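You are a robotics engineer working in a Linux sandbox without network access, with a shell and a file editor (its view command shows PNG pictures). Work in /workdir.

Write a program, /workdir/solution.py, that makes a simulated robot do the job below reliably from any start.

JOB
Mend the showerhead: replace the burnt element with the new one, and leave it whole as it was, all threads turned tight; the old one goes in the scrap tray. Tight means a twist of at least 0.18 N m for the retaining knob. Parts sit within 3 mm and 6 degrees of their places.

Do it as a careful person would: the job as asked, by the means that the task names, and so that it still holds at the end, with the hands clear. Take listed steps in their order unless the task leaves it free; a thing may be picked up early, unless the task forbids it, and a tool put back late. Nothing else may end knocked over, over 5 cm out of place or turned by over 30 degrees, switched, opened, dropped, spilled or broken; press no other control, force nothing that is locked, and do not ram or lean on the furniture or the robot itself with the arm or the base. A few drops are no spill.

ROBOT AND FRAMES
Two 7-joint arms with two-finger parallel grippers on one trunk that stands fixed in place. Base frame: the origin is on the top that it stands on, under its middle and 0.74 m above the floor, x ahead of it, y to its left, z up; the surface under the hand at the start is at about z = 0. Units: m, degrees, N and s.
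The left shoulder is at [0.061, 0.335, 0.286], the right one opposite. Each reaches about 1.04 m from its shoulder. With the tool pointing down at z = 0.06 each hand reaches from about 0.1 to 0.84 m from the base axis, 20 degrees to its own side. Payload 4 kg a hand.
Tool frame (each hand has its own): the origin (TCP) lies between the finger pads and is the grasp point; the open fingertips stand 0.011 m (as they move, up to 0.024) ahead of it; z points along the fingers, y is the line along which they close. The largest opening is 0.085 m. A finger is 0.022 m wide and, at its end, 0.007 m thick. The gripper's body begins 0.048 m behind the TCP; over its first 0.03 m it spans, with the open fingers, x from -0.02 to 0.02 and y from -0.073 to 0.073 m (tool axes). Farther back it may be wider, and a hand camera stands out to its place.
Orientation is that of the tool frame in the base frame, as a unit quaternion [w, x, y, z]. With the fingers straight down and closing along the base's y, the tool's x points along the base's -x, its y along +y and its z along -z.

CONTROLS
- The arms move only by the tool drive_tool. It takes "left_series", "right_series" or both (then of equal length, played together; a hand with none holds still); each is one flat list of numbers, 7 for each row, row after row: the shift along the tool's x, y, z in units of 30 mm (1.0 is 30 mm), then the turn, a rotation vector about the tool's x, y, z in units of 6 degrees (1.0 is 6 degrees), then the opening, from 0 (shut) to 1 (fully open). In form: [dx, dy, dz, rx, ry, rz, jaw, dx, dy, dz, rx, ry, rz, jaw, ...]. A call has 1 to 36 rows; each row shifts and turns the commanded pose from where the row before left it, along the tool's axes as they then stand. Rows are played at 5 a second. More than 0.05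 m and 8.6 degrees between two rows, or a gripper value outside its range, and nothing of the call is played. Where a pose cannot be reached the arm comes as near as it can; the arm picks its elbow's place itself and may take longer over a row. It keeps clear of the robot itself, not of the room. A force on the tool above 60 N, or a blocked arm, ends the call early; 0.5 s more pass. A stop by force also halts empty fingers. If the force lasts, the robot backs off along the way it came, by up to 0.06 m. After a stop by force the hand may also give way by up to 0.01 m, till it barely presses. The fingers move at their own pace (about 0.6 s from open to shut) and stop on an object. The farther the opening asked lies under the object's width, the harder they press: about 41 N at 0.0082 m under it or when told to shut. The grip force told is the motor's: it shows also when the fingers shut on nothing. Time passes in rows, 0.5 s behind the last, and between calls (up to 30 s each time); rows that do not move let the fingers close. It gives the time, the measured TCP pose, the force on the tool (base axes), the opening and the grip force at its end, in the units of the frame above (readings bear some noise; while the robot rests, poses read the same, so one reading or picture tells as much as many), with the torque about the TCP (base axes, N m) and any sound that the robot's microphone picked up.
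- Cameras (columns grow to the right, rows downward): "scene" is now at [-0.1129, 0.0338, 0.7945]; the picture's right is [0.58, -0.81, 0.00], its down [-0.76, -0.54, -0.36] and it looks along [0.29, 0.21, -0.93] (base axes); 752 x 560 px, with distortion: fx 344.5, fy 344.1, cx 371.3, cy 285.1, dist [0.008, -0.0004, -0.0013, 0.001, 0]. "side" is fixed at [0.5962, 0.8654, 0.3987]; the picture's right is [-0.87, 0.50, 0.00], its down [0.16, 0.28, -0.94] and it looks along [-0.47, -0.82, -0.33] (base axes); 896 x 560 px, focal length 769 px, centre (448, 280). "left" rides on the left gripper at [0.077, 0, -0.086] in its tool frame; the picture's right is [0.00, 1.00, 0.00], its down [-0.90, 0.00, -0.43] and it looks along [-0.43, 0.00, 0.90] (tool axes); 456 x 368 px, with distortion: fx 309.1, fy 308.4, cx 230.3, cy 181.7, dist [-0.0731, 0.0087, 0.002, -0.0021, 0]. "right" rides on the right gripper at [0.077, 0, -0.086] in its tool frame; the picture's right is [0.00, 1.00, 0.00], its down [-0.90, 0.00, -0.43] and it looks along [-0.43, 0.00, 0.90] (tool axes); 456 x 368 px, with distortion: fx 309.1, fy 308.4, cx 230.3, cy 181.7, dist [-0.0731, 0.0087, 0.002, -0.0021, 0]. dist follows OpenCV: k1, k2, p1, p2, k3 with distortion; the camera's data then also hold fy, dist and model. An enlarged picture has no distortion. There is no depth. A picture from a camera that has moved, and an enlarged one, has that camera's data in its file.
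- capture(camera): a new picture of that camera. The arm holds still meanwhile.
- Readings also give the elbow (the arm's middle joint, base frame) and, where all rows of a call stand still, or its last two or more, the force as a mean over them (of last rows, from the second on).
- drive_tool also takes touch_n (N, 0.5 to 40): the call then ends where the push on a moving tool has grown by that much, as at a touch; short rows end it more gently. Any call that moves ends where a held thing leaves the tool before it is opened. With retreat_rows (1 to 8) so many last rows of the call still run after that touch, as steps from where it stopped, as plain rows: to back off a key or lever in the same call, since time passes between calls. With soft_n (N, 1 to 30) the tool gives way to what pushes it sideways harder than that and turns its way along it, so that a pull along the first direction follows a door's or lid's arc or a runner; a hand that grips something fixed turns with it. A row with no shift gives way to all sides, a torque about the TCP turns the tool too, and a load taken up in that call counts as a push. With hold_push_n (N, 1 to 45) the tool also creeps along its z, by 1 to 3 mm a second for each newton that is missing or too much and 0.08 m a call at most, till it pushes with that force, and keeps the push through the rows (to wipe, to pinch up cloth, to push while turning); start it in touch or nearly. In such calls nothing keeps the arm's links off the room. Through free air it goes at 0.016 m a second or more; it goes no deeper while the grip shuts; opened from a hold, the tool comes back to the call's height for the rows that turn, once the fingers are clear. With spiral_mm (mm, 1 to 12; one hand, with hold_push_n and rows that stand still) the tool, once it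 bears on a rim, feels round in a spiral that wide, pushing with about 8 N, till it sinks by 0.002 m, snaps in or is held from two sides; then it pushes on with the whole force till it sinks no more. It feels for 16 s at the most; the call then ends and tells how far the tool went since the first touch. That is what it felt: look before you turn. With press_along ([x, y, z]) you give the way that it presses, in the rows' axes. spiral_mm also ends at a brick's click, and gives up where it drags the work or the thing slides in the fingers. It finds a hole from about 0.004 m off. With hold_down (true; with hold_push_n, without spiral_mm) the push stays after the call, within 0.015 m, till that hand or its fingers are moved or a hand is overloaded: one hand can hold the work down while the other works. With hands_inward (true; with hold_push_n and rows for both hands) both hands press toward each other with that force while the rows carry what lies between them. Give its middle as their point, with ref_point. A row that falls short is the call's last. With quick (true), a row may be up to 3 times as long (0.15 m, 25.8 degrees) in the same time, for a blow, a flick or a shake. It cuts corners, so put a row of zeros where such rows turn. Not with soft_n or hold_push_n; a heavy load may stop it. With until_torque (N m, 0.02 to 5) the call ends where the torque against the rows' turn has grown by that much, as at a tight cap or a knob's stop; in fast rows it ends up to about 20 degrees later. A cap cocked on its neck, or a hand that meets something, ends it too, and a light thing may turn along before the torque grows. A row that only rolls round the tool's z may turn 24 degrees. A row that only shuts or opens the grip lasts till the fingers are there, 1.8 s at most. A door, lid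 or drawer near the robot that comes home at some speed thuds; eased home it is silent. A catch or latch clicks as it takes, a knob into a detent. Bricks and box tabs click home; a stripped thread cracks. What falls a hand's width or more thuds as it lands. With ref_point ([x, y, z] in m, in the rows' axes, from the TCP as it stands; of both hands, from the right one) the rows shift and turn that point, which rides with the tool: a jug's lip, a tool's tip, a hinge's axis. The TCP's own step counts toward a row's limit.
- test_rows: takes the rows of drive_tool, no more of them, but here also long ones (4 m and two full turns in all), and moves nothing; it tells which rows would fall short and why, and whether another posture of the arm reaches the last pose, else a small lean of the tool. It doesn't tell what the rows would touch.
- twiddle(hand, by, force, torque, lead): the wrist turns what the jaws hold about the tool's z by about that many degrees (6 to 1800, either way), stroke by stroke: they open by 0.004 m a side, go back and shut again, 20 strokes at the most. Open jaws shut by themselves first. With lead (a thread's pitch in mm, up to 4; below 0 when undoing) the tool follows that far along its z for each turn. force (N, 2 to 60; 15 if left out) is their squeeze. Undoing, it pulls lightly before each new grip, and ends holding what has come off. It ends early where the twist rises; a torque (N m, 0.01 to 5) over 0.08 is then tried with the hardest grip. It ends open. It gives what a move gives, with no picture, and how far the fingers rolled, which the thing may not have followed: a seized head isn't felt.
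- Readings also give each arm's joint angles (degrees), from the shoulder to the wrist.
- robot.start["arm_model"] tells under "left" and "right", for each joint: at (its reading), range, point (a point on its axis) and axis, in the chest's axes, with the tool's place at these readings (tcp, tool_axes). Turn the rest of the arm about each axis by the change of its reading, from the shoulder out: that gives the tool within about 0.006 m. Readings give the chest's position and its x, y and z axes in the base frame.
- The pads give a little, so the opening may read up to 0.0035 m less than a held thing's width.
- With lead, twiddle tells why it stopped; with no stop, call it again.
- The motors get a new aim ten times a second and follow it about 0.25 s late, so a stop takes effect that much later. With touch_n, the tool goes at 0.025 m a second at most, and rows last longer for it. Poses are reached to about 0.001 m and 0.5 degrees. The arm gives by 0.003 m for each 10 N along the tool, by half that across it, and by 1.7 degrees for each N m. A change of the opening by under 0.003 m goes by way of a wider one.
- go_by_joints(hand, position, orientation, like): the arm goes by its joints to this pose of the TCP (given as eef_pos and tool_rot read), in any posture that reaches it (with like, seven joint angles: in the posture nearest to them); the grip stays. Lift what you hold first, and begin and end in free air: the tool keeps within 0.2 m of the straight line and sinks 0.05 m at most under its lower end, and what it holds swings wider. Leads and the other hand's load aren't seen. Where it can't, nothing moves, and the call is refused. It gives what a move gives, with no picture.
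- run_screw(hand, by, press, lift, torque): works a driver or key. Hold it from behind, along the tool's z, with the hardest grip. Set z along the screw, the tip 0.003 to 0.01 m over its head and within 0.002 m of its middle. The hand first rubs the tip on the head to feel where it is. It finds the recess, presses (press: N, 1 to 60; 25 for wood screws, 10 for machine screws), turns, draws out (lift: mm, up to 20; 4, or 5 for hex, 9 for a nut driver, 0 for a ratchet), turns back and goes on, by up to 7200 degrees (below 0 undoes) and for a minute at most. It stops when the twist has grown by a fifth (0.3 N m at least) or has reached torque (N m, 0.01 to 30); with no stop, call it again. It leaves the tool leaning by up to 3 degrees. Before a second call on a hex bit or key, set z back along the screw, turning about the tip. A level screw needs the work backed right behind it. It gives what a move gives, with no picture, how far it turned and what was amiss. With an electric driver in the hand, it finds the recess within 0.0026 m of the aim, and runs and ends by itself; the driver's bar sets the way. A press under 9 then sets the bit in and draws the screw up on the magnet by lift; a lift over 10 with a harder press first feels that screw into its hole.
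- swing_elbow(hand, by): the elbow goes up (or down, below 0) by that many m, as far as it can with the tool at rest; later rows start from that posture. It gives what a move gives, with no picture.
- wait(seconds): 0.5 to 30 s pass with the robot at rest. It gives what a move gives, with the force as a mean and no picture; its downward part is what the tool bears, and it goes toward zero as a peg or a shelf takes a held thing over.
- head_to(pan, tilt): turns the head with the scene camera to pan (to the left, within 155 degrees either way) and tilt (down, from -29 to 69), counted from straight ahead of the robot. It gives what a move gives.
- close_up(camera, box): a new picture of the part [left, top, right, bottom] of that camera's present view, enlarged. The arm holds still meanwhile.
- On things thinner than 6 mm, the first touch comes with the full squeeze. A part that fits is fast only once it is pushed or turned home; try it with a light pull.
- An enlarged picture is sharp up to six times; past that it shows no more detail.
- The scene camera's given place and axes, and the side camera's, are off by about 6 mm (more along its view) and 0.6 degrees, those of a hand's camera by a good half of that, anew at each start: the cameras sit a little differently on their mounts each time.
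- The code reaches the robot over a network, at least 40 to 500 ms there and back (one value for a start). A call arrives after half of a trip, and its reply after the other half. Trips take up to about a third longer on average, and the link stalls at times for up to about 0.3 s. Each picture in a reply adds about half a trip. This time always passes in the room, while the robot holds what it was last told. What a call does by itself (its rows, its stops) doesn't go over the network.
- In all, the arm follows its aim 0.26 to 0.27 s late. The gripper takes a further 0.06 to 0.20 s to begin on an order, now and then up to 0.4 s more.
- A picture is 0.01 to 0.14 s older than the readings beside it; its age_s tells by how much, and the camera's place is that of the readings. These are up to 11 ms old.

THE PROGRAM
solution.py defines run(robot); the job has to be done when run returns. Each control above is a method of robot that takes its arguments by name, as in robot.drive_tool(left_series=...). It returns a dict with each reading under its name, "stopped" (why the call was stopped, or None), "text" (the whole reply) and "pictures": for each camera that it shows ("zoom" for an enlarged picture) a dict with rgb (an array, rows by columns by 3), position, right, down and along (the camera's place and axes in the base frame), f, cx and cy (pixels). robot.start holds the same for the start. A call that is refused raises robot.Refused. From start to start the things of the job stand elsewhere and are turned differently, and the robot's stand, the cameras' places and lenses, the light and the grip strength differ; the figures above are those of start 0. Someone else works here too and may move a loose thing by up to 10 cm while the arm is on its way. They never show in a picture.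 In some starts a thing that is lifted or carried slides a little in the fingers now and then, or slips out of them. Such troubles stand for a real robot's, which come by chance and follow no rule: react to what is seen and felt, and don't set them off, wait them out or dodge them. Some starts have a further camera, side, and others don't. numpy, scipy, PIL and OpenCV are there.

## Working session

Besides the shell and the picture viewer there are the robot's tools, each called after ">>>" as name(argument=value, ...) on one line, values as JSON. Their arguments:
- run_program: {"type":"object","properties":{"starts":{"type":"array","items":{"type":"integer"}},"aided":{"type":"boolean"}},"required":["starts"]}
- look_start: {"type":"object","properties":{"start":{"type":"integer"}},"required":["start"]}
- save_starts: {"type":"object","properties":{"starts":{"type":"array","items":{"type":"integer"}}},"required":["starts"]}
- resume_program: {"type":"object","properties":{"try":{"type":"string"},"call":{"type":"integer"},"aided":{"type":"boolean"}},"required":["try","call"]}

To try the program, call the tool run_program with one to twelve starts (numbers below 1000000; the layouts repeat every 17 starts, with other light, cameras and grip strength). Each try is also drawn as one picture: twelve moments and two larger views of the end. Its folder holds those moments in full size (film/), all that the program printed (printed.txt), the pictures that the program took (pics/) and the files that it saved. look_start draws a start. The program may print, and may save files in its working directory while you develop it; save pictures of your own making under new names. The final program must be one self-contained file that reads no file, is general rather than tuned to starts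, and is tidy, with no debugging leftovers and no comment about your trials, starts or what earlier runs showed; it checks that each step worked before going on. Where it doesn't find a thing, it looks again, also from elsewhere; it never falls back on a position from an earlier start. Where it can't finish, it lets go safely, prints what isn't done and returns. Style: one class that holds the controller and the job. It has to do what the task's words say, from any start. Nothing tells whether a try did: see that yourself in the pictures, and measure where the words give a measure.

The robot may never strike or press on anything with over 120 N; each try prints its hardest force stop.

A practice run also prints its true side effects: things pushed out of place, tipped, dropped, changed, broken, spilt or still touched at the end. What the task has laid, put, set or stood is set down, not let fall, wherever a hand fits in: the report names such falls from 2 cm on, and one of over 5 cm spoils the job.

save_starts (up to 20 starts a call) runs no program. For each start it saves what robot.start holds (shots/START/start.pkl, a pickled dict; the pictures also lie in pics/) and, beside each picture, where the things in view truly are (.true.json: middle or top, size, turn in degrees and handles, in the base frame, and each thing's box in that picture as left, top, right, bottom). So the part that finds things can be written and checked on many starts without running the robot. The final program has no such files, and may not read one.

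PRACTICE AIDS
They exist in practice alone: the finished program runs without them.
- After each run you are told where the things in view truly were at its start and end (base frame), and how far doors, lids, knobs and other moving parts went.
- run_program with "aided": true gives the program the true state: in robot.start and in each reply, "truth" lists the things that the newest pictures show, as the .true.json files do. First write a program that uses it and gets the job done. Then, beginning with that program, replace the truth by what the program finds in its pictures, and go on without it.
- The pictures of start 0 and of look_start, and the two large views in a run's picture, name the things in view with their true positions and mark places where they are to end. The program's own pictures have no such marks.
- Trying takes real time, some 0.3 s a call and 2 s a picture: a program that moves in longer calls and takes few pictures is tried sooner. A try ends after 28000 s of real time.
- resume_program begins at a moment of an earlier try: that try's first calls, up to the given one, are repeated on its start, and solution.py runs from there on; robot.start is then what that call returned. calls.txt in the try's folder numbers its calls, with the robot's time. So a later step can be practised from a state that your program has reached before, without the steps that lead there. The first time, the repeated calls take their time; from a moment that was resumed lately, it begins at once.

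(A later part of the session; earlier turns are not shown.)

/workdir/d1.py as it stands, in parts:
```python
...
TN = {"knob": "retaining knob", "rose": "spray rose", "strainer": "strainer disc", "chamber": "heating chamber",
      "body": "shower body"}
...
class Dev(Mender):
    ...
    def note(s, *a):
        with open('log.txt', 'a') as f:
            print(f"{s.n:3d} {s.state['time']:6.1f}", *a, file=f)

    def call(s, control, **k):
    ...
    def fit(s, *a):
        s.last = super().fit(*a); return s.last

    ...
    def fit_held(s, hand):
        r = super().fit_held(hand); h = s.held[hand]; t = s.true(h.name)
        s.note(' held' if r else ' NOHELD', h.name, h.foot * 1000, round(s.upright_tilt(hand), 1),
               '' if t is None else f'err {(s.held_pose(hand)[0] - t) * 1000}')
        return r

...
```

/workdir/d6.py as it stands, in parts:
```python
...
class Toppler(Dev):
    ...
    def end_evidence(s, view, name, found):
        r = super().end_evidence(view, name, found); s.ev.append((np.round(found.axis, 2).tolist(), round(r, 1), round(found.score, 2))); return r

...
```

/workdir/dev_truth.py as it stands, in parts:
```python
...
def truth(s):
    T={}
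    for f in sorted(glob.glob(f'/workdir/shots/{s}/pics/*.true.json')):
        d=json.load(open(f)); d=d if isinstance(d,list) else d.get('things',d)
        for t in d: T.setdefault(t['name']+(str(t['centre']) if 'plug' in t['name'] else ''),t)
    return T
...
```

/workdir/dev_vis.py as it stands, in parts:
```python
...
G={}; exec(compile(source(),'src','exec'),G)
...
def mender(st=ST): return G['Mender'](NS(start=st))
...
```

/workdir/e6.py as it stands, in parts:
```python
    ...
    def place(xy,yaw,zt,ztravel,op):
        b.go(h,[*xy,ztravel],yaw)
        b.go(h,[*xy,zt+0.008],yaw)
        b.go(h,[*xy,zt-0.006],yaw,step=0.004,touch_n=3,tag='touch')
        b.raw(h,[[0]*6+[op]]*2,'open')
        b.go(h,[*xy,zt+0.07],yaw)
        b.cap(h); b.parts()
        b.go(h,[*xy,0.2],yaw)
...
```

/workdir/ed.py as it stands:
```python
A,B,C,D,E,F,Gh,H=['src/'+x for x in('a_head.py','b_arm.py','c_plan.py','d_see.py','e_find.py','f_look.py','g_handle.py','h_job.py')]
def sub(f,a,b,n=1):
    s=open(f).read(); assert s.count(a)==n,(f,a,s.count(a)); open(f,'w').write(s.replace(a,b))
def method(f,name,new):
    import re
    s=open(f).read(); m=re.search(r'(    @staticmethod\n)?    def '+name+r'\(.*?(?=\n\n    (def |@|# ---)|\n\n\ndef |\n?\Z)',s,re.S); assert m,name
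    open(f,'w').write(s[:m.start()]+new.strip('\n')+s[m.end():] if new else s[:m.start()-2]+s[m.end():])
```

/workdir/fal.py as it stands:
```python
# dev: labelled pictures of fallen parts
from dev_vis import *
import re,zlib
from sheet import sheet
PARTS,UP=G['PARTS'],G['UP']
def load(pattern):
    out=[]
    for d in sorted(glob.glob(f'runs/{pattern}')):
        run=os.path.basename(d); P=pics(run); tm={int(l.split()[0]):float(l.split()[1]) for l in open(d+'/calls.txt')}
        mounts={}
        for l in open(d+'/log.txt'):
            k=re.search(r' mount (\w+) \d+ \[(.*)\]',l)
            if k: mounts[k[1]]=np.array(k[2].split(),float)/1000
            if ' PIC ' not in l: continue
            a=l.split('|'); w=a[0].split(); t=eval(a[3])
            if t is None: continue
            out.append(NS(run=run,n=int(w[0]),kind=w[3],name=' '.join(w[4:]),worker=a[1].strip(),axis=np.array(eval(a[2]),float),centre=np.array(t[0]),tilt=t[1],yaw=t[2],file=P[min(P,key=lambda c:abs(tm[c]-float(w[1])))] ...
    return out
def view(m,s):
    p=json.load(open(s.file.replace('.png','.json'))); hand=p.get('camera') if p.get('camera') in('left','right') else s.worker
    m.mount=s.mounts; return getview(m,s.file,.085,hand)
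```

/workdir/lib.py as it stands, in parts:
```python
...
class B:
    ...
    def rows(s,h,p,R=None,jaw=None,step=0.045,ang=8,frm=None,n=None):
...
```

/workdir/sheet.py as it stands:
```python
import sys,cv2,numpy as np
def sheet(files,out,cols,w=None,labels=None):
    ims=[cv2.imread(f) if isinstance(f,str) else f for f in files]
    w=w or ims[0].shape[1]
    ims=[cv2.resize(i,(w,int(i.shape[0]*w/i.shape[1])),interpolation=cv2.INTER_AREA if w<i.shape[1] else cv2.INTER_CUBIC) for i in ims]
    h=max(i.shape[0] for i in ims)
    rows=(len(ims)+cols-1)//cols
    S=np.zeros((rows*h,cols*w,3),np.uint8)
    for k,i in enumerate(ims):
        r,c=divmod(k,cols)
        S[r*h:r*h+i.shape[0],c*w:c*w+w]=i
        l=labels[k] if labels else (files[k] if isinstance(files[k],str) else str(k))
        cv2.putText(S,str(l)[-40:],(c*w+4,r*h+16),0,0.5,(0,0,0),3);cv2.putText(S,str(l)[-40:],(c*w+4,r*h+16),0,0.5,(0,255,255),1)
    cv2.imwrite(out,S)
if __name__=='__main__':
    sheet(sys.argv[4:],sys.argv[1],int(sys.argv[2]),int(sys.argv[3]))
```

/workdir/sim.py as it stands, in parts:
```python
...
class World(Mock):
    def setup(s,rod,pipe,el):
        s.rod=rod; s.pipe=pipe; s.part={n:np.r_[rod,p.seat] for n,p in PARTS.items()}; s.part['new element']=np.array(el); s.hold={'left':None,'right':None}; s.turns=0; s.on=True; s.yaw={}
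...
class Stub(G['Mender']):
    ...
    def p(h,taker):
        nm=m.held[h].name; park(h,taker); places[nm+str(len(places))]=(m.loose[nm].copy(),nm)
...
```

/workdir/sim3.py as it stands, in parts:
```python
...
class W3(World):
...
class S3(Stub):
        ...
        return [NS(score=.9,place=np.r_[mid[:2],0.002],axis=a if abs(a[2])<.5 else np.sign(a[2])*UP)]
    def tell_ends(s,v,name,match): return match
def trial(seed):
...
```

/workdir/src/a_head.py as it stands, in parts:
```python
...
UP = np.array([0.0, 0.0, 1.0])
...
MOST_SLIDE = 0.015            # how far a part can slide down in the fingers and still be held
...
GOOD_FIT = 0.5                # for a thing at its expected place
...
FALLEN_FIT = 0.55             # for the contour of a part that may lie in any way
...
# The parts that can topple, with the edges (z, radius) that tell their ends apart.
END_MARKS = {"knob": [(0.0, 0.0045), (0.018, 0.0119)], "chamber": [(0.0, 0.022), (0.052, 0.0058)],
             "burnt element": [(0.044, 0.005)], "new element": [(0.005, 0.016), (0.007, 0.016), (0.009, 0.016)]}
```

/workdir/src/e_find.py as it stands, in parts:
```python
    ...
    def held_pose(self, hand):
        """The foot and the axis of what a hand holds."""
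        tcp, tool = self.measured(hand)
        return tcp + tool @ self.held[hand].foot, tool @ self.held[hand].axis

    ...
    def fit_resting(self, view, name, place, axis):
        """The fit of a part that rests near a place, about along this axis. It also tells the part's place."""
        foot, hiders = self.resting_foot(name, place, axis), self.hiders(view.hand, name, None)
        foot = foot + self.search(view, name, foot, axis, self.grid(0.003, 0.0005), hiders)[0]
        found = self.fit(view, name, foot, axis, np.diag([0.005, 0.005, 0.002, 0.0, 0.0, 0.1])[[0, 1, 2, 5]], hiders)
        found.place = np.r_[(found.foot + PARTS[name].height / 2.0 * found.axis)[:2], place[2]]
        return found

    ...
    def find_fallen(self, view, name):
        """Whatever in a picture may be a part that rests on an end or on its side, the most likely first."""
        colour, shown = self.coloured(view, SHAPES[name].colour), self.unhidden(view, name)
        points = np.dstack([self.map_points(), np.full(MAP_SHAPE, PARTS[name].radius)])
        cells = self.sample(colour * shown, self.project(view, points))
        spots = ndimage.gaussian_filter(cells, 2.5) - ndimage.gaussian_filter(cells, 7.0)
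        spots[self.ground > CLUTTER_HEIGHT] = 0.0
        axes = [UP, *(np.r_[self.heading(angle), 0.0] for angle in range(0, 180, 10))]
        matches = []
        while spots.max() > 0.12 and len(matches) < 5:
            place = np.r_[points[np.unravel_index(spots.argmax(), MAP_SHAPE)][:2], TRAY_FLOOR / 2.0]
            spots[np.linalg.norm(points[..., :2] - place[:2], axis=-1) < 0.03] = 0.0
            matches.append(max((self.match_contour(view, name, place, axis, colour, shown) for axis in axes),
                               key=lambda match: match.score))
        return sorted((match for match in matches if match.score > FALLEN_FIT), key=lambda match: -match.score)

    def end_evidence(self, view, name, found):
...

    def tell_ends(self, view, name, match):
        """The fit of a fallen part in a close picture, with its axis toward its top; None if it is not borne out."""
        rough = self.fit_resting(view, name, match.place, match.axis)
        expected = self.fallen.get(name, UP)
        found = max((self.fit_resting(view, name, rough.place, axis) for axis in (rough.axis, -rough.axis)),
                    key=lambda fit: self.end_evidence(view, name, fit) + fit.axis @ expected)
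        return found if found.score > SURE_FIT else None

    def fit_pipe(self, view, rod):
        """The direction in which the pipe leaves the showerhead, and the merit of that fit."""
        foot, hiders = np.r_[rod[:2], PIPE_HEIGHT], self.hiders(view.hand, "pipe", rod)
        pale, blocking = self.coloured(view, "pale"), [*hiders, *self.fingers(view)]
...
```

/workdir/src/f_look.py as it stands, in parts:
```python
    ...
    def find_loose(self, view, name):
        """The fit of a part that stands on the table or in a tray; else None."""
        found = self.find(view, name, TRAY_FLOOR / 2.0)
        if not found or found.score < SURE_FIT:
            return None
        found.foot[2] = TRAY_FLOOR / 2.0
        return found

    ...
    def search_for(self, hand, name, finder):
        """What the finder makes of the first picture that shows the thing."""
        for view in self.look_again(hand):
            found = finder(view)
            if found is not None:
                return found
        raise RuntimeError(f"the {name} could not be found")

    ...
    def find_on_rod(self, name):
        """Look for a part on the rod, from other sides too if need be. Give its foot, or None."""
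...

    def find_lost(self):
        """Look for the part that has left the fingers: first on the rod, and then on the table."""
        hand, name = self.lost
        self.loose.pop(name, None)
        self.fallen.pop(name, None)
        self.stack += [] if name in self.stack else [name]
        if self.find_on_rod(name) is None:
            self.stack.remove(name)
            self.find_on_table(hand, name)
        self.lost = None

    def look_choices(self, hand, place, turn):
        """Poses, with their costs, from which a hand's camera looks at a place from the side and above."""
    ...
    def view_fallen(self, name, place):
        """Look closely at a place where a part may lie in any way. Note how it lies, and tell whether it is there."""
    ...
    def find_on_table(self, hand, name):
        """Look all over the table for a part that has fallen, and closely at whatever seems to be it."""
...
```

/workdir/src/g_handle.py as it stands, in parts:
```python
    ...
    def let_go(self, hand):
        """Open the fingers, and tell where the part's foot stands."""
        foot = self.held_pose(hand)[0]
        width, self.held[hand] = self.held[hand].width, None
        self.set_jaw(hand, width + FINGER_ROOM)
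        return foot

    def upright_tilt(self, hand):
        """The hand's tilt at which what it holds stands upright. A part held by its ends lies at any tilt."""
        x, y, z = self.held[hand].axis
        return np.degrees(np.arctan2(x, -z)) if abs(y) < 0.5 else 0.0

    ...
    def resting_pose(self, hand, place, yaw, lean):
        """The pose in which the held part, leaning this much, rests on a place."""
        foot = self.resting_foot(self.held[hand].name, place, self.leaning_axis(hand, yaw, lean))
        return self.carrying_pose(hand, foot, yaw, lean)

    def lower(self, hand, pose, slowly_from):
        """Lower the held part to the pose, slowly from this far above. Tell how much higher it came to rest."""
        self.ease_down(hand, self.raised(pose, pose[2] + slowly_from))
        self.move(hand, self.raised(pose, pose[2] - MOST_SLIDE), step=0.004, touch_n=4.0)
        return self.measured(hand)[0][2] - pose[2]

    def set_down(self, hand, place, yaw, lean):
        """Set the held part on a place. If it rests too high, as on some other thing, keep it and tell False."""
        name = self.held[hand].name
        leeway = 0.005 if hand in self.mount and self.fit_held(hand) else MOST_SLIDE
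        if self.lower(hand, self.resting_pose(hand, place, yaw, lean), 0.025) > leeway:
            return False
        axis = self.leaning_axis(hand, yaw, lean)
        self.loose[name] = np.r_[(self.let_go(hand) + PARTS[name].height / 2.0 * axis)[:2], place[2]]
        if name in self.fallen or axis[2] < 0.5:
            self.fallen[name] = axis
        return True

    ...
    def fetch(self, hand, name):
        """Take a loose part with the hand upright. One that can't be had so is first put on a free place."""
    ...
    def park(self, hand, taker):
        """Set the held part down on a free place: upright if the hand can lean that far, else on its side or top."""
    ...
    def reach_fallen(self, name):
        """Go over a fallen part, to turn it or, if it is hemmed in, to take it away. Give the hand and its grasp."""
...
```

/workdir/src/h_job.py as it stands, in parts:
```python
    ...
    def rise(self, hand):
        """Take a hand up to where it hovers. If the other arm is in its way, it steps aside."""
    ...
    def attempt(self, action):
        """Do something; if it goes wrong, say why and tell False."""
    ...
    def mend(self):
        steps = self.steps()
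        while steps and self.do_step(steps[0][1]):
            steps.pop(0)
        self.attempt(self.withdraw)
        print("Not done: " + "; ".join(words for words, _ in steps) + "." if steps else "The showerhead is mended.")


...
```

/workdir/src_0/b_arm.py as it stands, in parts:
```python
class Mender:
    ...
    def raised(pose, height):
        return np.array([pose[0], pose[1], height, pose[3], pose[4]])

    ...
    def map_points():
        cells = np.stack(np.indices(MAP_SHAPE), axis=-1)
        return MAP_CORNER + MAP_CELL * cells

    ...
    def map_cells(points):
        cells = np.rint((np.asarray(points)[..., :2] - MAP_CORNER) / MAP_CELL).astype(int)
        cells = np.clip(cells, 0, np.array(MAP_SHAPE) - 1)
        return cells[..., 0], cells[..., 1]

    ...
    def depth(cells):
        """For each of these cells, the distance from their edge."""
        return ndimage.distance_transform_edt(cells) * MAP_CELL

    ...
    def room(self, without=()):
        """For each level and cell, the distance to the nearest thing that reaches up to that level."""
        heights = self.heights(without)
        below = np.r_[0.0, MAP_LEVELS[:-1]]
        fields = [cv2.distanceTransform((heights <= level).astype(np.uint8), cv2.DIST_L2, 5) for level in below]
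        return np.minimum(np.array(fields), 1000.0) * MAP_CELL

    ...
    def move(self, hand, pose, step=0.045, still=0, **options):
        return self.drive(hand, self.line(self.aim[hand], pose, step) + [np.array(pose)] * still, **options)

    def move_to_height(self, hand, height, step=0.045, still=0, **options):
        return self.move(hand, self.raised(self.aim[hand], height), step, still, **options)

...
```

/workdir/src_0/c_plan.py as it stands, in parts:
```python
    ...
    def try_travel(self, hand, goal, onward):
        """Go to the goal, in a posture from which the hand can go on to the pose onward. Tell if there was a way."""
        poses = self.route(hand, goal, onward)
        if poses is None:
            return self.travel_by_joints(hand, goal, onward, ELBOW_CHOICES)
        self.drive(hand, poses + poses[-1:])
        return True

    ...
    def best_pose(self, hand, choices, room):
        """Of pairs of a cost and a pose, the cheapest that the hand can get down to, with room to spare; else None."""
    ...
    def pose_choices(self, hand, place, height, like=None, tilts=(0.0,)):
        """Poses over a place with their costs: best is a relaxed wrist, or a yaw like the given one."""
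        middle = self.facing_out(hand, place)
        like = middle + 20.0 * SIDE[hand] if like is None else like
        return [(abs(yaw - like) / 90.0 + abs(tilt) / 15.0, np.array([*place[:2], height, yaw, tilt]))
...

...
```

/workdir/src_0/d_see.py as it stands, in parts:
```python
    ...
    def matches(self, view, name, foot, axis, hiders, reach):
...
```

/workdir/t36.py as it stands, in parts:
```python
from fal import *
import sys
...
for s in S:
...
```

View /workdir/v/a.png

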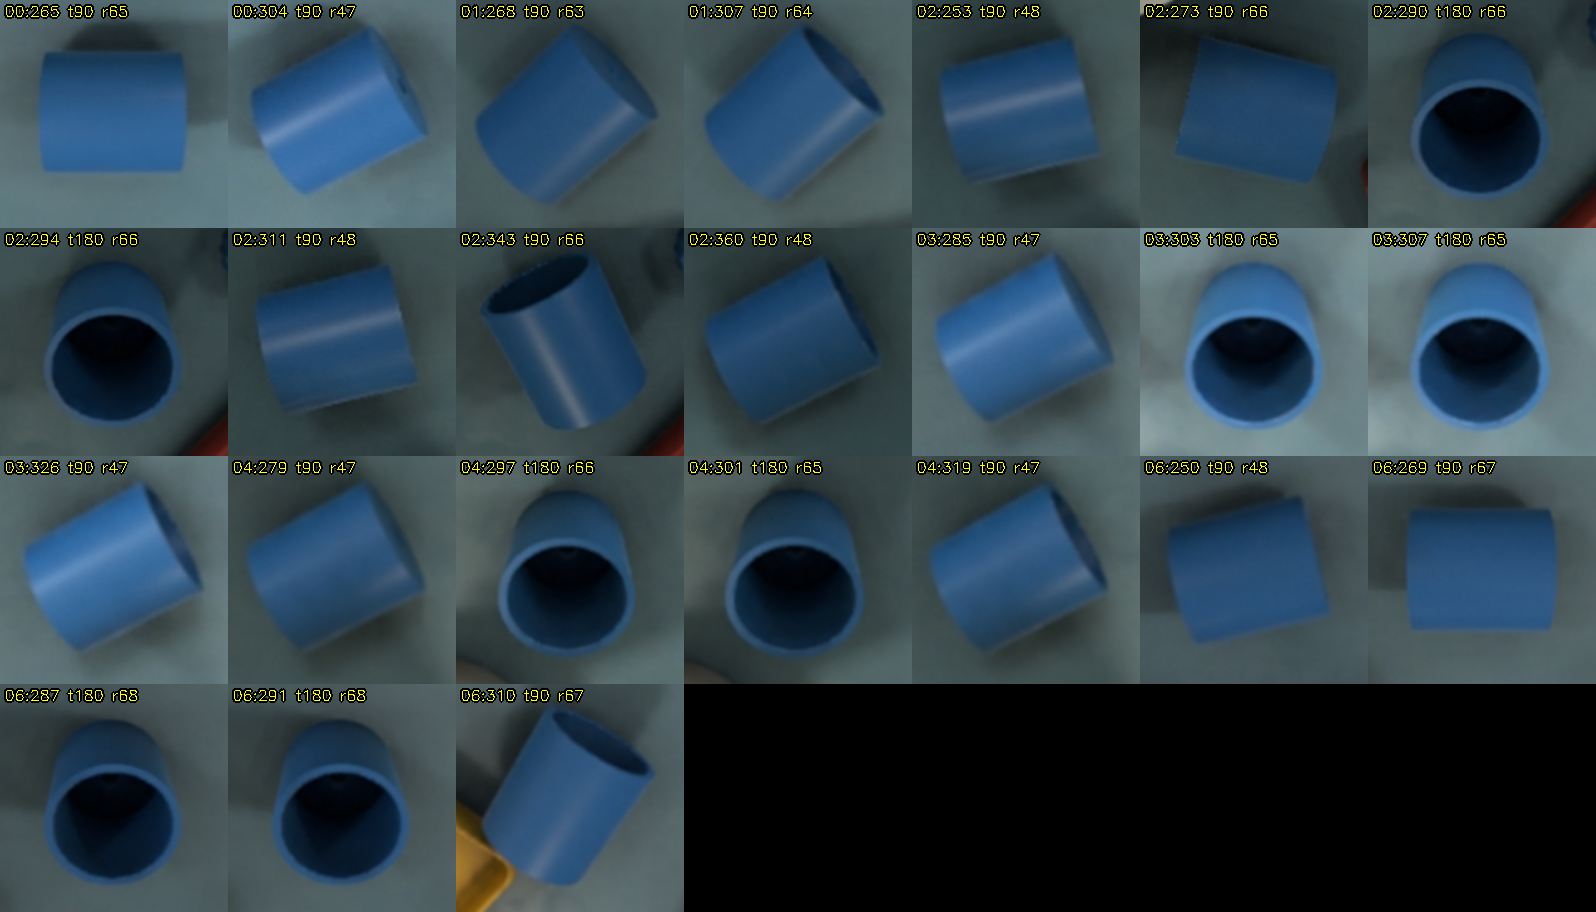

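```bash
cd /workdir && cat > t42.py <<'E'
from fal import *
import sys,pickle
name=sys.argv[1]; variants=eval(sys.argv[2])
S=load('032_*'); run=None; rows=[]
for s in S:
    if s.kind!='near' or s.name!=name or not s.axis.any(): continue
    if s.run!=run:
        run=s.run; m=mender()
    v=view(m,s); fits=[]
    for axis in (s.axis,-s.axis):
        f=m.fit_resting(v,s.name,np.r_[s.centre[:2],.002],axis); fits.append(m.fit_resting(v,s.name,f.place,f.axis))
    r=[]
    for var in variants:
        G['END_MARKS'][name]=var
        r.append(m.end_evidence(v,name,fits[0])-m.end_evidence(v,name,fits[1]))
    rows.append((round(s.tilt),r,fits[0].score))
for t in (0,90,180):
    a=np.array([r for tt,r,_ in rows if tt==t]); print('tilt',t,len(a),'score min',round(min(sc for tt,_,sc in rows if tt==t),2))
    for k,var in enumerate(variants): print('  ',var,np.sort(a[:,k]).round(0).astype(int)[:14])
E
OMP_NUM_THREADS=1 python t42.py chamber '[[(0,.022),(.052,.0058)],[(0,.0212),(.052,.0058)],[(0,.0208),(.052,.0058)],[(0,.0204),(.052,.0058)],[(0,.02),(.052,.0058)]]' & OMP_NUM_THREADS=1 python t42.py knob '[[(0,.0045),(.018,.0119)]]'; wait
```

```text
tilt 0 25 score min 0.7
   [(0, 0.0045), (0.018, 0.0119)] [ 6  7  7  8  8  9  9  9  9 10 10 12 12 12]
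tilt 90 24 score min 0.49
   [(0, 0.0045), (0.018, 0.0119)] [0 1 2 3 3 3 4 4 5 5 5 6 6 6]
tilt 180 20 score min 0.75
   [(0, 0.0045), (0.018, 0.0119)] [17 17 17 17 17 17 17 17 17 17 17 17 17 17]
tilt 0 23 score min 0.8
   [(0, 0.022), (0.052, 0.0058)] [ 8  9  9  9  9 10 10 11 11 11 11 11 11 12]
   [(0, 0.0212), (0.052, 0.0058)] [16 17 17 18 18 18 19 19 19 19 19 19 20 20]
   [(0, 0.0208), (0.052, 0.0058)] [17 17 19 19 19 19 19 19 20 20 20 21 21 21]
   [(0, 0.0204), (0.052, 0.0058)] [17 18 20 20 20 20 20 20 20 20 21 21 21 21]
   [(0, 0.02), (0.052, 0.0058)] [17 18 19 20 20 20 20 20 20 20 21 22 22 22]
tilt 90 27 score min 0.7
   [(0, 0.022), (0.052, 0.0058)] [-14 -10 -10  -9  -9  -9  -8  -5  -4  -4  -1   1   4   5]
   [(0, 0.0212), (0.052, 0.0058)] [-12  -9  -9  -9  -9  -8  -8  -8  -5  -4  -3   1   8   8]
   [(0, 0.0208), (0.052, 0.0058)] [-11  -9  -9  -9  -8  -8  -8  -8  -4  -4  -3   4   8   8]
   [(0, 0.0204), (0.052, 0.0058)] [-10  -9  -9  -9  -8  -8  -8  -8  -4  -2  -2   1   8   8]
   [(0, 0.02), (0.052, 0.0058)] [-10  -9  -9  -8  -8  -8  -8  -8  -4   0   0   0   8   8]
tilt 180 18 score min 0.83
   [(0, 0.022), (0.052, 0.0058)] [14 14 14 14 15 15 15 16 16 16 16 16 17 17]
   [(0, 0.0212), (0.052, 0.0058)] [14 14 14 14 15 15 15 16 16 16 17 17 17 17]
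   [(0, 0.0208), (0.052, 0.0058)] [13 13 14 14 14 15 15 15 16 16 16 16 16 17]
   [(0, 0.0204), (0.052, 0.0058)] [13 13 14 14 14 15 15 15 16 16 16 16 16 17]
   [(0, 0.02), (0.052, 0.0058)] [13 13 14 14 14 15 15 15 16 16 16 16 16 17]
```

```bash
cd /workdir && grep -E -B12 "could not be set down" runs/032_start2{02,04,10}/log.txt | sed 's/runs\/032_start//; s/\/log.txt//' | cut -c1-170
```

```text
202-310  672.5 PIC far chamber | right | [-0.377, -0.926, 0.0] | ([0.19, -0.37, 0.024], 90, 158.0)
202-310  672.5  matches chamber [(0.76, [191.0, -371.0], [0.34, 0.94, 0.0]), (0.76, [196.0, -372.0], [0.34, 0.94, 0.0]), (0.75, [194.0, -374.0], [0.34, 0.94, 0.0])]
202-311  672.5 PIC near chamber | right | [-0.377, -0.926, 0.0] | ([0.19, -0.37, 0.024], 90, 158.0)
202-311  672.5  ends chamber [([0.38, 0.93, 0.0], 19.8, 0.86), ([-0.38, -0.92, 0.0], 14.9, 0.89)] [-0.3 -0. ] sign 1
202-313  675.4 REFUSED go_by_joints it found no way there; nothing moved
202-314  675.4 REFUSED go_by_joints it found no way there; nothing moved
202-321  696.0  graspat left chamber [ 192.7 -362.6   34.    67.7   50. ] short 0.0 0.0477 [0.4, 0.5, 1.1]
202-324  704.2 REFUSED go_by_joints it found no way there; nothing moved
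202-325  704.2 REFUSED go_by_joints it found no way there; nothing moved
202-326  704.2 REFUSED go_by_joints it found no way there; nothing moved
202-327  704.2 REFUSED go_by_joints it found no way there; nothing moved
202-328  704.2 REFUSED go_by_joints it found no way there; nothing moved
202:328  704.2 TROUBLE the chamber could not be set down
--
204-424  752.9 PIC near burnt element | right | [0.866, 0.5, 0.0] | ([0.396, 0.099, 0.016], 90, 120.0)
204-424  752.9  ends burnt element [([0.87, 0.5, 0.0], 3.0, 0.81), ([-0.87, -0.5, 0.0], 0.0, 0.88)] [0.2 0.3] sign 0
204-430  768.6  graspat right burnt element [396.2  99.3  45.  300.    0. ] short -0.0 0.044 [0.4, 0.7, -0.6]
204-435  777.6  NOHELD burnt element [  1.1 -22.   27.7] 0.0 err [ 6.2 20.8 24.8]
204-437  782.9  lower [408.9  70.3  43.7] [163.8   0. ] 1.9 [-0.2, -0.9, 0.3]
204-438  784.3  letgo burnt element [416.   91.8  17.9]
204-441  787.6 PIC far burnt element | right | [-0.0, -0.0, 0.0] | ([0.414, 0.07, 0.016], 90, -16.0)
204-441  787.6  matches burnt element [(0.95, [415.0, 70.0], [0.34, 0.94, 0.0]), (0.6, [418.0, 79.0], [0.34, 0.94, 0.0])]
204-442  787.6 PIC near burnt element | right | [0.284, 0.959, 0.0] | ([0.414, 0.07, 0.016], 90, -16.0)
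204-442  787.6  ends burnt element [([0.28, 0.96, 0.0], 4.3, 0.78), ([-0.28, -0.96, 0.0], 0.0, 0.83)] [ 0.5 -0.5] sign 0
204-448  804.4  graspat right burnt element [412.2  61.8  30.  253.5  50. ] short 0.0 0.0319 [-0.4, -0.1, 0.2]
204-451  831.8 REFUSED go_by_joints it found no way there; nothing moved
204:451  831.8 TROUBLE the burnt element could not be set down
--
210-129  320.5  ends knob [([0.04, 1.0, 0.0], -2.3, 0.5), ([-0.04, -1.0, 0.0], 11.2, 0.64)] None sign -1
210-135  339.8  graspat left knob [336.5 -14.   30.   90.   50. ] short 0.0 0.032 [0.3, -0.4, 0.5]
210-140  349.1  held knob [-9.6 -0.7 24.3] -40.0 err [-5.4  5.5 18. ]
210-142  356.0  lower [307.8 -44.5  12.5] [142.6 -40. ] 16.5 [-0.6, 0.4, 1.2]
210-146  361.8  NOHELD knob [-9.6 -0.7 24.3] -40.0 err [ 0.8  7.2 17.4]
210-148  368.6  lower [349.  -48.   12.5] [ 89.2 -40. ] 16.7 [0.5, 0.9, 0.7]
210-152  375.6  NOHELD knob [-9.6 -0.7 24.3] -40.0 err [ 7.   4.1 16.6]
210-154  382.5  lower [  56.2 -138.2   12.5] [ 36.9 -40. ] 16.6 [-0.9, 0.3, 1.3]
210-158  389.9  NOHELD knob [-9.6 -0.7 24.3] -40.0 err [-1.2  8.2 16.9]
210-160  396.7  lower [341.8 143.   12.5] [109. -40.] 16.4 [0.1, 0.4, 0.4]
210-164  406.3  NOHELD knob [-9.6 -0.7 24.3] -40.0 err [-1.4 -7.5 16.9]
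210-166  413.2  lower [347.9 -62.2  12.5] [264.5 -40. ] 16.3 [-0.1, -0.1, 0.2]
210:166  413.2 TROUBLE the knob could not be set down
```

```bash
cd /workdir && for s in 206 209 204; do echo == $s; sed -n '/DROP new element/,$p' runs/032_start$s/log.txt | grep -E "DROP|matches|PIC far" | cut -c1-190 | awk '/PIC/{t=$0; sub(/.*\| /,"",t); h=$8; next} {print $0, "|", h, t}' | sed 's/ matches new element//; s/\.0//g' | cut -c1-200 | head -14; done
```

```text
== 206
444  840.3 DROP new element [180.6 217.8  75.  236.2  45. ] |  
457  850.4  [(0.57, [38, 6], [0, 1, 0]), (0.57, [290, -162], [-0.94, 0.34, 0])] | right ([0.201, 0.247, 022], 0, 88)
460  854.8  [(0.59, [-81, -27], [0.77, 0.64, 0])] | right ([0.201, 0.247, 022], 0, 88)
462  854.8  [(0.61, [-81, -25], [0.77, 0.64, 0])] | right ([0.201, 0.247, 022], 0, 88)
469  867.5  [] | left ([0.201, 0.247, 022], 0, 88)
475  877.8  [(0.64, [368, -64], [0.87, 0.5, 0]), (0.63, [366, -65], [0.87, 0.5, 0])] | right ([0.201, 0.247, 022], 0, 88)
480  884.6  [(0.69, [370, -65], [0.77, 0.64, 0])] | right ([0.201, 0.247, 022], 0, 88)
487  896.4  [(0.68, [364, -64], [0.87, 0.5, 0]), (0.67, [364, -65], [0.87, 0.5, 0])] | left ([0.201, 0.247, 022], 0, 88)
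492  898.7  [] | right ([0.201, 0.247, 022], 0, 88)
495  900.9  [] | right ([0.201, 0.247, 022], 0, 88)
498  903.7  [] | right ([0.201, 0.247, 022], 0, 88)
504  913.6  [(0.56, [493, -356], [1, 0, 0])] | right ([0.201, 0.247, 022], 0, 88)
507  916.9  [] | right ([0.201, 0.247, 022], 0, 88)
510  923.2  [] | right ([0.201, 0.247, 022], 0, 88)
== 209
518  957.8 DROP new element [263.1 472.1  75.  266.3  45. ] |  
531  968.7  [] | right ([0.262, 0.508, 022], 0, -106)
534  971.4  [] | right ([0.262, 0.508, 022], 0, -106)
537  973.5  [] | right ([0.262, 0.508, 022], 0, -106)
540  976.1  [] | right ([0.262, 0.508, 022], 0, -106)
543  985.6  [] | right ([0.262, 0.508, 022], 0, -106)
546  988.6  [(0.57, [582, -113], [1, 0, 0])] | right ([0.262, 0.508, 022], 0, -106)
549  992.1  [] | right ([0.262, 0.508, 022], 0, -106)
552  997.3  [(0.57, [574, 19], [0, 1, 0])] | right ([0.262, 0.508, 022], 0, -106)
559 1012.6  [] | left ([0.262, 0.508, 022], 0, -106)
562 1016.4  [(0.58, [583, -27], [0.98, 0.17, 0]), (0.57, [582, -173], [0.77, 0.64, 0]), (0.57, [45, -0], [0, 1, 0]), (0.55, [46, 4], [0, 1,  | right ([0.262, 0.508, 022], 0, -106)
568 1026.6  [(0.59, [585, 134], [0, 1, 0])] | right ([0.262, 0.508, 022], 0, -106)
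572 1031.7  [] | right ([0.262, 0.508, 022], 0, -106)
578 1045.3  [] | left ([0.262, 0.508, 022], 0, -106)
== 204
547  986.9 DROP new element [247.9 403.4  75.  250.4  45. ] |  
560  998  [] | right ([0.262, 0.442, 026], 0, -32)
563 1000.7  [] | right ([0.262, 0.442, 026], 0, -32)
566 1002.9  [(0.72, [270, 449], [0.5, 0.87, 0])] | right ([0.262, 0.442, 026], 0, -32)
569 1006.4  [(0.72, [259, 449], [-0.5, 0.87, 0])] | right ([0.262, 0.442, 026], 0, -32)
571 1006.4  [(0.7, [259, 451], [-0.5, 0.87, 0])] | right ([0.262, 0.442, 026], 0, -32)
578 1019.1  [(0.83, [262, 442], [0, 0, 1])] | left ([0.262, 0.442, 026], 0, -32)
585 1029.4  [(0.62, [260, 449], [-0.17, 0.98, 0])] | right ([0.262, 0.442, 026], 0, -32)
587 1029.4  [(0.61, [258, 449], [-0.17, 0.98, 0])] | right ([0.262, 0.442, 026], 0, -32)
594 1044.4  [(0.83, [261, 442], [0, 0, 1])] | left ([0.262, 0.442, 026], 0, -32)
```

```bash
cd /workdir && python t36.py '032_start20[469]' far '[0]' 'new element'
```

```text
(no output)
```

View /workdir/v/a.png

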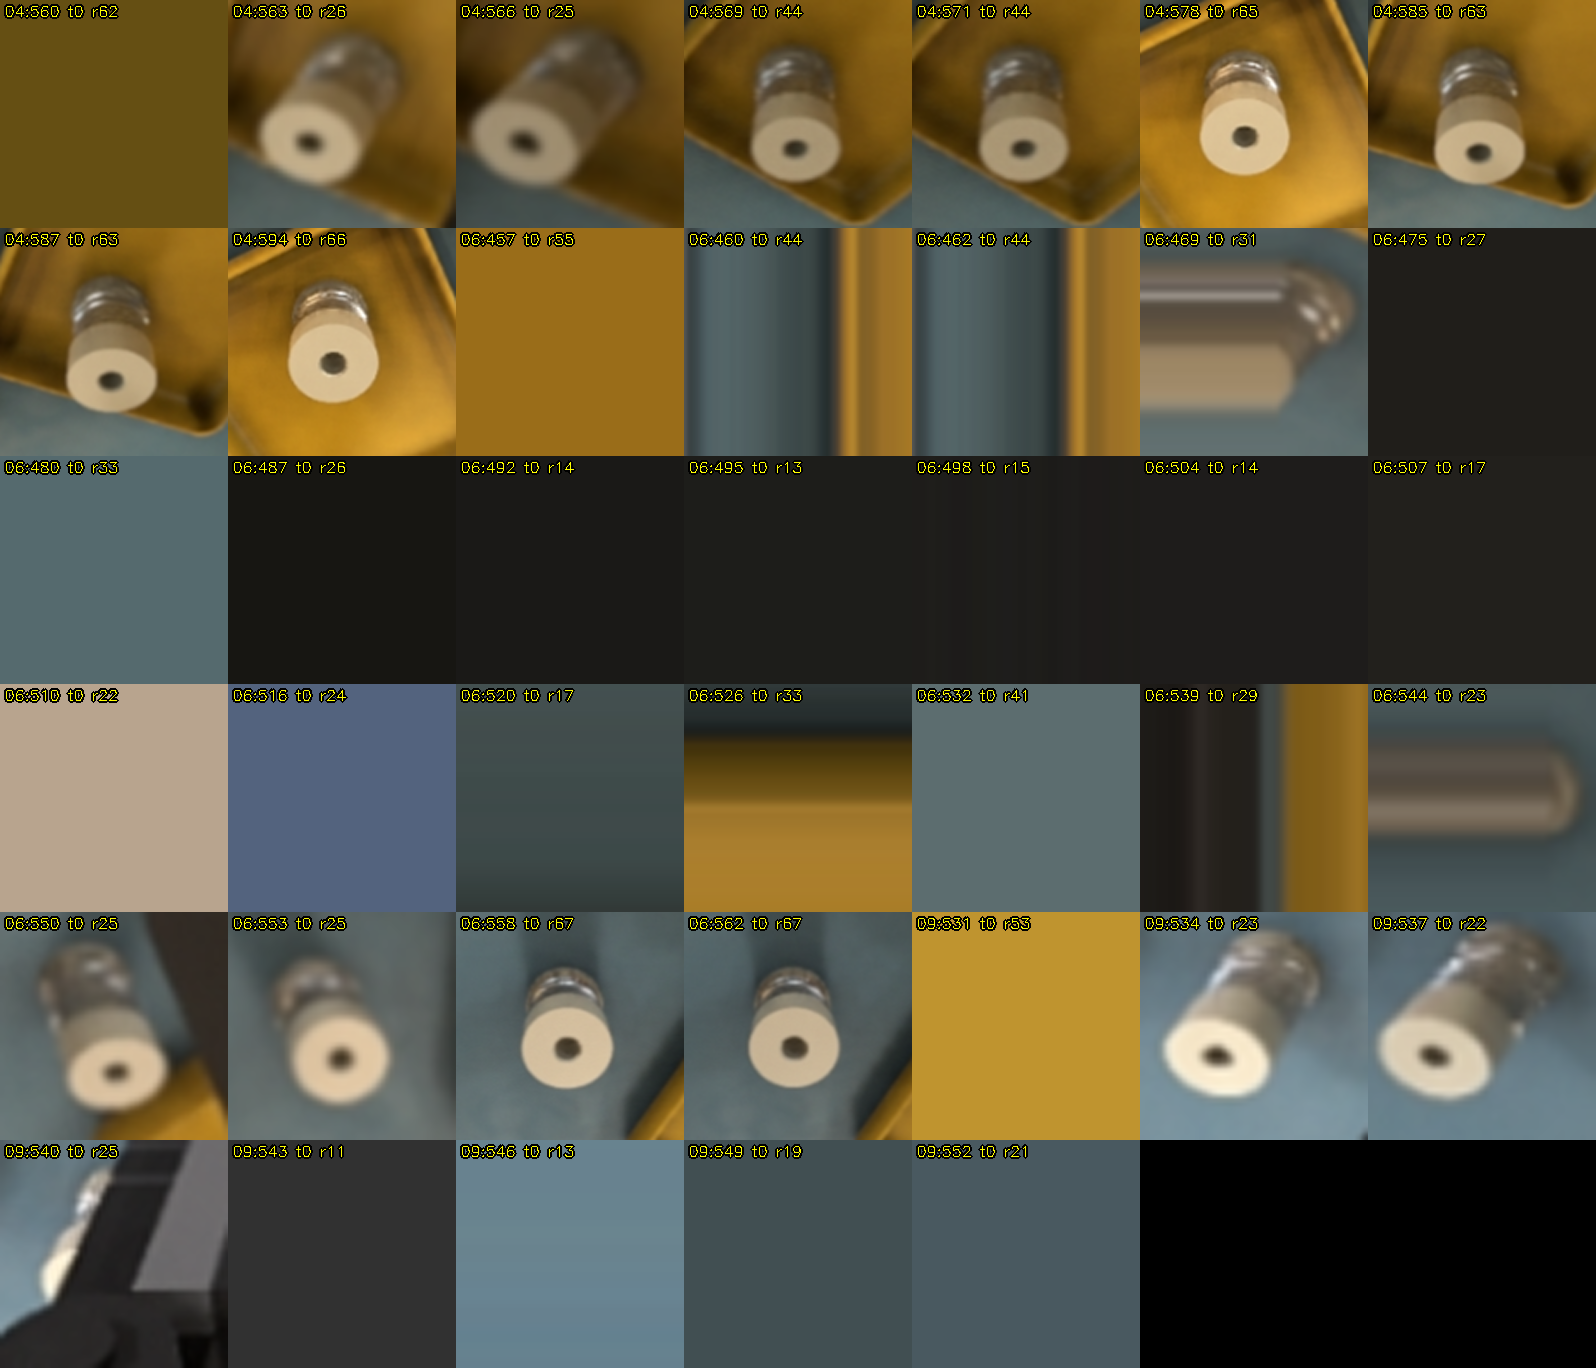

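```bash
cd /workdir && cat > e20.py <<'E'
from ed import *
sub(A,'"chamber": [(0.0, 0.022), (0.052, 0.0058)]','"chamber": [(0.0, 0.0208), (0.052, 0.0058)]')
sub(E,'''        return sorted((match for match in matches if match.score > FALLEN_FIT), key=lambda match: -match.score)
''','''        standing = self.find_loose(view, name)
        if standing:
            matches.append(SimpleNamespace(score=1.0, place=standing.foot, axis=UP))
        return sorted((match for match in matches if match.score > FALLEN_FIT), key=lambda match: -match.score)
''')
method(E,'tell_ends','''    def tell_ends(self, view, name, match):
        """The fit of a fallen part in a close picture, with its axis toward its top; None if it is not borne out.

        The ends of a lying part show poorly, so one that the hand has laid down is taken to point as it was laid.
        """
        rough = self.fit_resting(view, name, match.place, match.axis)
        laid = self.fallen.get(name, UP)[:2]
        found = max((self.fit_resting(view, name, rough.place, axis) for axis in (rough.axis, -rough.axis)),
                    key=lambda fit: self.end_evidence(view, name, fit) + 20.0 * fit.axis[:2] @ laid)
        return found if found.score > GOOD_FIT else None
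''')
method(F,'find_lost','''    def find_lost(self):
        """Look for the part that has left the fingers: first on the rod, and then on the table."""
        hand, name = self.lost
        under_hand = self.aim[hand][:3] * [1.0, 1.0, 0.0]
        self.loose.pop(name, None)
        self.fallen.pop(name, None)
        self.stack += [] if name in self.stack else [name]
        if self.find_on_rod(name) is None:
            self.stack.remove(name)
            self.find_on_table(hand, name, under_hand)
        self.lost = None
''')
method(F,'find_on_table','''    def find_on_table(self, hand, name, likely):
        """Look for a part that has fallen: at a likely place, then all over and closely at whatever seems to be it."""
        def finder(view):
            for match in self.find_fallen(view, name):
                if all(np.linalg.norm(match.place - place) > 0.02 for place in tried):
                    tried.append(match.place)
                    if self.view_fallen(name, match.place):
                        return match
            return None

        tried = []
        if name not in END_MARKS:
            self.loose[name] = self.search_for(hand, name, partial(self.find_loose, name=name)).foot
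        elif not self.view_fallen(name, likely):
            self.search_for(hand, name, finder)
''')
sub(Gh,'''        leeway = 0.005 if hand in self.mount and self.fit_held(hand) else MOST_SLIDE
        if self.lower(hand, self.resting_pose(hand, place, yaw, lean), 0.025) > leeway:
''','''        seen = hand in self.mount and name not in self.fallen and self.fit_held(hand)
        if self.lower(hand, self.resting_pose(hand, place, yaw, lean), 0.025) > (0.005 if seen else MOST_SLIDE):
''')
E
python e20.py && cat > d7.py <<'E'


# ---------------------------------------------------------------- lay the new element in its tray, let the program stand it up (practice only)
STOP = 2
TRIES = 3


class Layer(Dev):
    def label(s, kind, name, view, axis):
        t = s.truth.get(TN.get(name, name))
        s.note('PIC', kind, name, '|', view.hand, '|', list(np.round(axis, 3)), '|', t and (t['centre'], t['tilt'], t['yaw']))
        return t

    def find_fallen(s, view, name):
        r = super().find_fallen(view, name); t = s.label('far', name, view, 0 * UP)
        s.note(' matches', name, [(round(m.score, 2), np.round(m.place[:2] * 1000).tolist(), np.round(m.axis, 2).tolist()) for m in r])
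        return r

    def end_evidence(s, view, name, found):
        r = super().end_evidence(view, name, found); s.ev.append((np.round(found.axis, 2).tolist(), round(r, 1), round(found.score, 2))); return r

    def tell_ends(s, view, name, match):
        s.ev = []; r = super().tell_ends(view, name, match)
        t = s.label('near', name, view, r.axis if r else 0 * UP)
        s.note(' ends', name, s.ev, r and t and (r.place - t['centre'])[:2] * 1000, t and t['tilt'])
        return r

    def grasp_at(s, hand, name, pose, *a):
        super().grasp_at(hand, name, pose, *a); s.note(' graspat', hand, name, s.aim[hand] * [1000, 1000, 1000, 1, 1], 'short', round((s.aim[hand][2] - pose[2]) * 1000, 1), s.state[hand + '_width'], s.state[hand + '_force'])

    def lay(s, name, spot, taken):
        if not taken:
            s.fetch(s.worker, name); s.park(s.worker, taker=s.worker)
        s.fallen[name] = -UP
        hand, pose = s.reach_fallen(name)
        s.grasp_at(hand, name, pose, s.loose[name] * [1, 1, 0], UP); del s.loose[name]; s.fallen.clear()
        s.move_to_height(hand, s.aim[hand][2] + 0.03, step=0.008)
        tilt = s.upright_tilt(hand); lean = 90. if tilt < 0 else -90.
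        ch = [(s.rng.random() * 3, s.resting_pose(hand, np.r_[spot, .034], p[3], lean)) for c, p in s.pose_choices(hand, spot, 0.)]
        for k in range(4):
            found = s.best_pose(hand, [(c + 3 * s.rng.random() * k, p) for c, p in ch], s.room())
            if found and s.try_travel(hand, s.raised(found[1], .21), found[1]): break
        else:
            s.note('NOTOPPLE'); return s.park(hand, taker=hand)
        pose = found[1]; s.move(hand, pose, step=.01); axis = s.held_pose(hand)[1]
        s.let_go(hand); s.call('wait', seconds=1.5); s.rise(hand); s.lost = (hand, name); s.note('DROP', name, pose * [1000, 1000, 1000, 1, 1], np.round(axis, 2).tolist())

    def do_step(s, action):
        if s.step == 0: return super().do_step(action)
        s.rng = np.random.default_rng(int(s.robot.start['pictures']['left']['f'] * 1000))
        super().do_step(s.view_showerhead)
        name = 'new element'; home = s.loose[name][:2].copy()
        tray = ndimage.label(s.in_tray & ~s.tray)[0]; tray = tray == tray[s.map_cells(home)]
        for k in range(3):
            spots = s.map_points()[s.depth(tray) > .03] if tray[s.map_cells(home)] and tray.sum() < 2000 else [home]
            if not s.attempt(partial(s.lay, name, spots[s.rng.integers(len(spots))], k > 0)): s.attempt(s.recover)
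            if not super().do_step(lambda: None): s.note('GAVEUP'); break
            s.note('STANDS', s.loose.get(name))
        return True


def run(robot):
    s = Layer(robot)
    try:
        s.mend()
    except Exception:
        s.note('CRASH', traceback.format_exc()); print('CRASH', traceback.format_exc()[-300:])
E
cat t41.py; cat sim3.py | head -70
```

```text
# run the d6 harness on the mock, to catch typos
from sim3 import *
import sim
src=open('d1.py').read()+open('d6.py').read()
class Base(S3):
    def end_evidence(s,*a): return 1.
G2=dict(G); G2['Mender']=Base; exec(src,G2)
class W6(W3):
    def row(s,h,row,kw):
        H=s.hold[h]; r=super().row(h,row,kw)
        if H and s.hold[h] is None and .02<s.part[H[0]][2]<.1 and np.linalg.norm(s.part[H[0]][:2]-s.rod)>.02 and H[0] not in s.axis:
            n=H[0]; s.victim=n; s.axis[n]=np.array([1.,0,0]); s.part[n]=s.m.resting_foot(n,np.r_[s.part[n][:2],0],s.axis[n])
        return r
Base.foot_on_rod=lambda s,v,n: s.robot.part[n].copy() if np.linalg.norm(s.robot.part[n][:2]-s.robot.rod)<.01 else None
class T(G2["Toppler"]):
    def flip(s,n):
        s.robot.victim=n; s.robot.axis[n]=UP; super().flip(n)
G2["Toppler"]=T
os.chdir('/tmp'); open('log.txt','w')
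n=int(sys.argv[1]); w=W6(n%17); m=G2['Toppler'](w); m.log=[]; w.m=m; w.gap=(1,); M=pickle.load(open(f'/workdir/v/map{n}.pkl','rb')); w.axis={}; w.victim=None; w.moves=[]
m.MAP=M; m.TR=M['tray']; w.setup(M['rod'].copy(),M['pipe'],M['loose']['new element'].copy()); m.last=NS(score=0,points=0,foot=np.zeros(3))
G2['pickle']=NS(dumps=lambda d:b''); m.mend(); print(m.flips,w.t)
# dev: mock flow with one part toppled
from sim2 import *
class W3(World):
    def row(s,h,row,kw):
        H=s.hold[h]; p,R=s.cmd[h]; m=s.m; n=s.victim
        if n and row[6]<=0 and H is None and n in s.axis:
            mid=s.part[n]+PARTS[n].height/2*s.axis[n]
            k=abs(R[:,1]@s.axis[n])
            if np.linalg.norm(p-mid)<.036 and (k<.1 or k>.99):
                s.hold[h]=(n,R.T@(s.part[n]-p)); s.ax=R.T@s.axis[n]; s.w[h]=PARTS[n].width if k<.5 else PARTS[n].height; return
        if H and H[0]==n and n in s.axis:
            if row[6]>0:
                s.hold[h]=None; s.w[h]=row[6]*.085; s.moves+=[round(s.axis[n][2])]
                if s.axis[n][2]>.9: del s.axis[n]; s.part[n][2]=0
                return
            f=p+R@H[1]; a=R@s.ax; low=(f+PARTS[n].height/2*a)[2]-m.half_height(n,a); s.axis[n]=a; s.part[n]=f
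            if low<-.0005 and 'touch_n' in kw: s.cmd[h]=(p-low*UP,R); s.part[n]=f-low*UP; return 'touch, as asked'
            return
        return super().row(h,row,kw)
class S3(Stub):
    def find_fallen(s,v,name):
        w=s.robot; a=w.axis.get(name,UP); mid=w.part[name]+PARTS[name].height/2*a
        if not s.visible(v,mid[None],[*s.fingers(v),*s.hiders(v.hand,name,None)])[0]: return []
        return [NS(score=.9,place=np.r_[mid[:2],0.002],axis=a if abs(a[2])<.5 else np.sign(a[2])*UP)]
    def tell_ends(s,v,name,match): return match
def trial(seed):
    rng=np.random.default_rng(seed); n=int(rng.integers(101,122))
    w=W3(n%17); m=S3(w); m.log=[]; w.m=m; w.gap=(1,); M=pickle.load(open(f'v/map{n}.pkl','rb')); w.axis={}; w.victim=None; w.moves=[]
    m.MAP=M; m.TR=M['tray']; w.setup(M['rod'].copy(),M['pipe'],M['loose']['new element'].copy())
    name=str(rng.choice(['new element','new element','chamber','knob'])); out=io.StringIO(); t0=time.time()
    with contextlib.redirect_stdout(out):
        for k,(_,a) in enumerate(m.steps()[:6]): m.do_step(a)
        for _ in range(200):
            d=rng.uniform(0,.08)*m.heading(rng.uniform(0,360)); p=w.part[name][:2]+d
            if free(m,w,name,p) or (m.depth(m.in_tray)[m.map_cells(p)]>.02): break
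        a=-UP if rng.random()<.25 else np.r_[m.heading(rng.uniform(0,360)),0]
        w.victim=name; w.axis[name]=a; w.part[name]=m.resting_foot(name,np.r_[p,0],a); m.loose[name]=np.r_[p,0]; m.fallen[name]=a; t=w.t; t1=time.time()
        try: ok=m.do_step(lambda:m.fetch(m.worker,name))
        except Exception as e:
            import traceback; ok=False; out.write('CRASH '+traceback.format_exc()[-400:])
    print(seed,'map',n,name,p.round(3),round(m.bearing(a)),a[2],m.worker,'OK' if ok else 'FAIL',w.moves,round(w.t-t),'s cpu',round(time.time()-t1),w.gap[0],*sorted(set(out.getvalue().strip().split('\n'))),flush=True)
    return m,w
if __name__=='__main__':
    for s in sys.argv[1:]: trial(int(s))
```

```bash
cd /workdir && sed -i 's/spots\[s.rng.integers(len(spots))\], k > 0)/spots[s.rng.integers(len(spots))], not s.in_tray[s.map_cells(s.loose[name])])/' d7.py && cat > t43.py <<'E'
from sim3 import *
src=open('d1.py').read()+open('d7.py').read()
class Base(S3):
    def end_evidence(s,*a): return 1.
G2=dict(G); G2['Mender']=Base; exec(src,G2)
class W6(W3):
    def row(s,h,row,kw):
        H=s.hold[h]; r=super().row(h,row,kw)
        if H and s.hold[h] is None and H[0] in s.axis and abs(s.axis[H[0]][2])<.5:
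            n=H[0]; s.part[n][2]=.016
        return r
Base.foot_on_rod=lambda s,v,n: s.robot.part[n].copy() if np.linalg.norm(s.robot.part[n][:2]-s.robot.rod)<.01 else None
class T(G2["Layer"]):
    def reach_fallen(s,n):
        s.robot.victim=n; s.robot.axis.setdefault(n,UP); return super().reach_fallen(n)
os.chdir('/tmp'); open('log.txt','w')
n=int(sys.argv[1]); w=W6(n%17); m=T(w); m.log=[]; w.m=m; w.gap=(1,); M=pickle.load(open(f'/workdir/v/map{n}.pkl','rb')); w.axis={}; w.victim=None; w.moves=[]
m.MAP=M; m.TR=M['tray']; w.setup(M['rod'].copy(),M['pipe'],M['loose']['new element'].copy()); m.last=NS(score=0,points=0,foot=np.zeros(3))
G2['pickle']=NS(dumps=lambda d:b''); m.mend(); print(w.t); print(''.join(l for l in open('log.txt') if any(k in l for k in('DROP','TROUBLE','NOTOP','graspat','STANDS','GAVE'))))
E
OMP_NUM_THREADS=1 python t43.py 103 2>&1 | tail -30
```

```text
END 2 of 11
253.04089825230858
 51   55.9  graspat right new element [161.4 217.4  54.  255.   15. ] short -0.0 0.032 [0.0, 0.0, 0.0]
 52   57.3 NOTOPPLE
 57   65.5 STANDS [0.3 0.1 0. ]
 62   75.5  graspat right new element [315.3  89.1  30.  150.  -40. ] short 0.0 0.032 [0.0, 0.0, 0.0]
 69   92.1 DROP new element [160.3 213.4  61.9 254.4  50. ] [-0.27, -0.96, -0.0]
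 94  113.0  graspat right new element [162.4 221.   45.  164.5   0. ] short -0.0 0.044 [0.0, 0.0, 0.0]
110  141.3  graspat right new element [ 367.1 -117.7   30.   285.8   50. ] short 0.0 0.032 [0.0, 0.0, 0.0]
120  157.3 STANDS [ 0.3 -0.2  0. ]
125  165.6  graspat right new element [ 299.4 -202.2   32.   195.   -40. ] short 0.0 0.032 [0.0, 0.0, 0.0]
133  186.6 DROP new element [167.3 212.4  62.  299.4  50. ] [0.49, -0.87, 0.0]
158  209.9  graspat right new element [165.9 222.7  45.  209.3 -15. ] short -0.0 0.044 [0.0, 0.0, 0.0]
174  237.1  graspat right new element [ 367.7 -117.6   30.   285.8   50. ] short 0.0 0.032 [0.0, 0.0, 0.0]
184  252.9 STANDS [ 0.3 -0.2  0. ]
```

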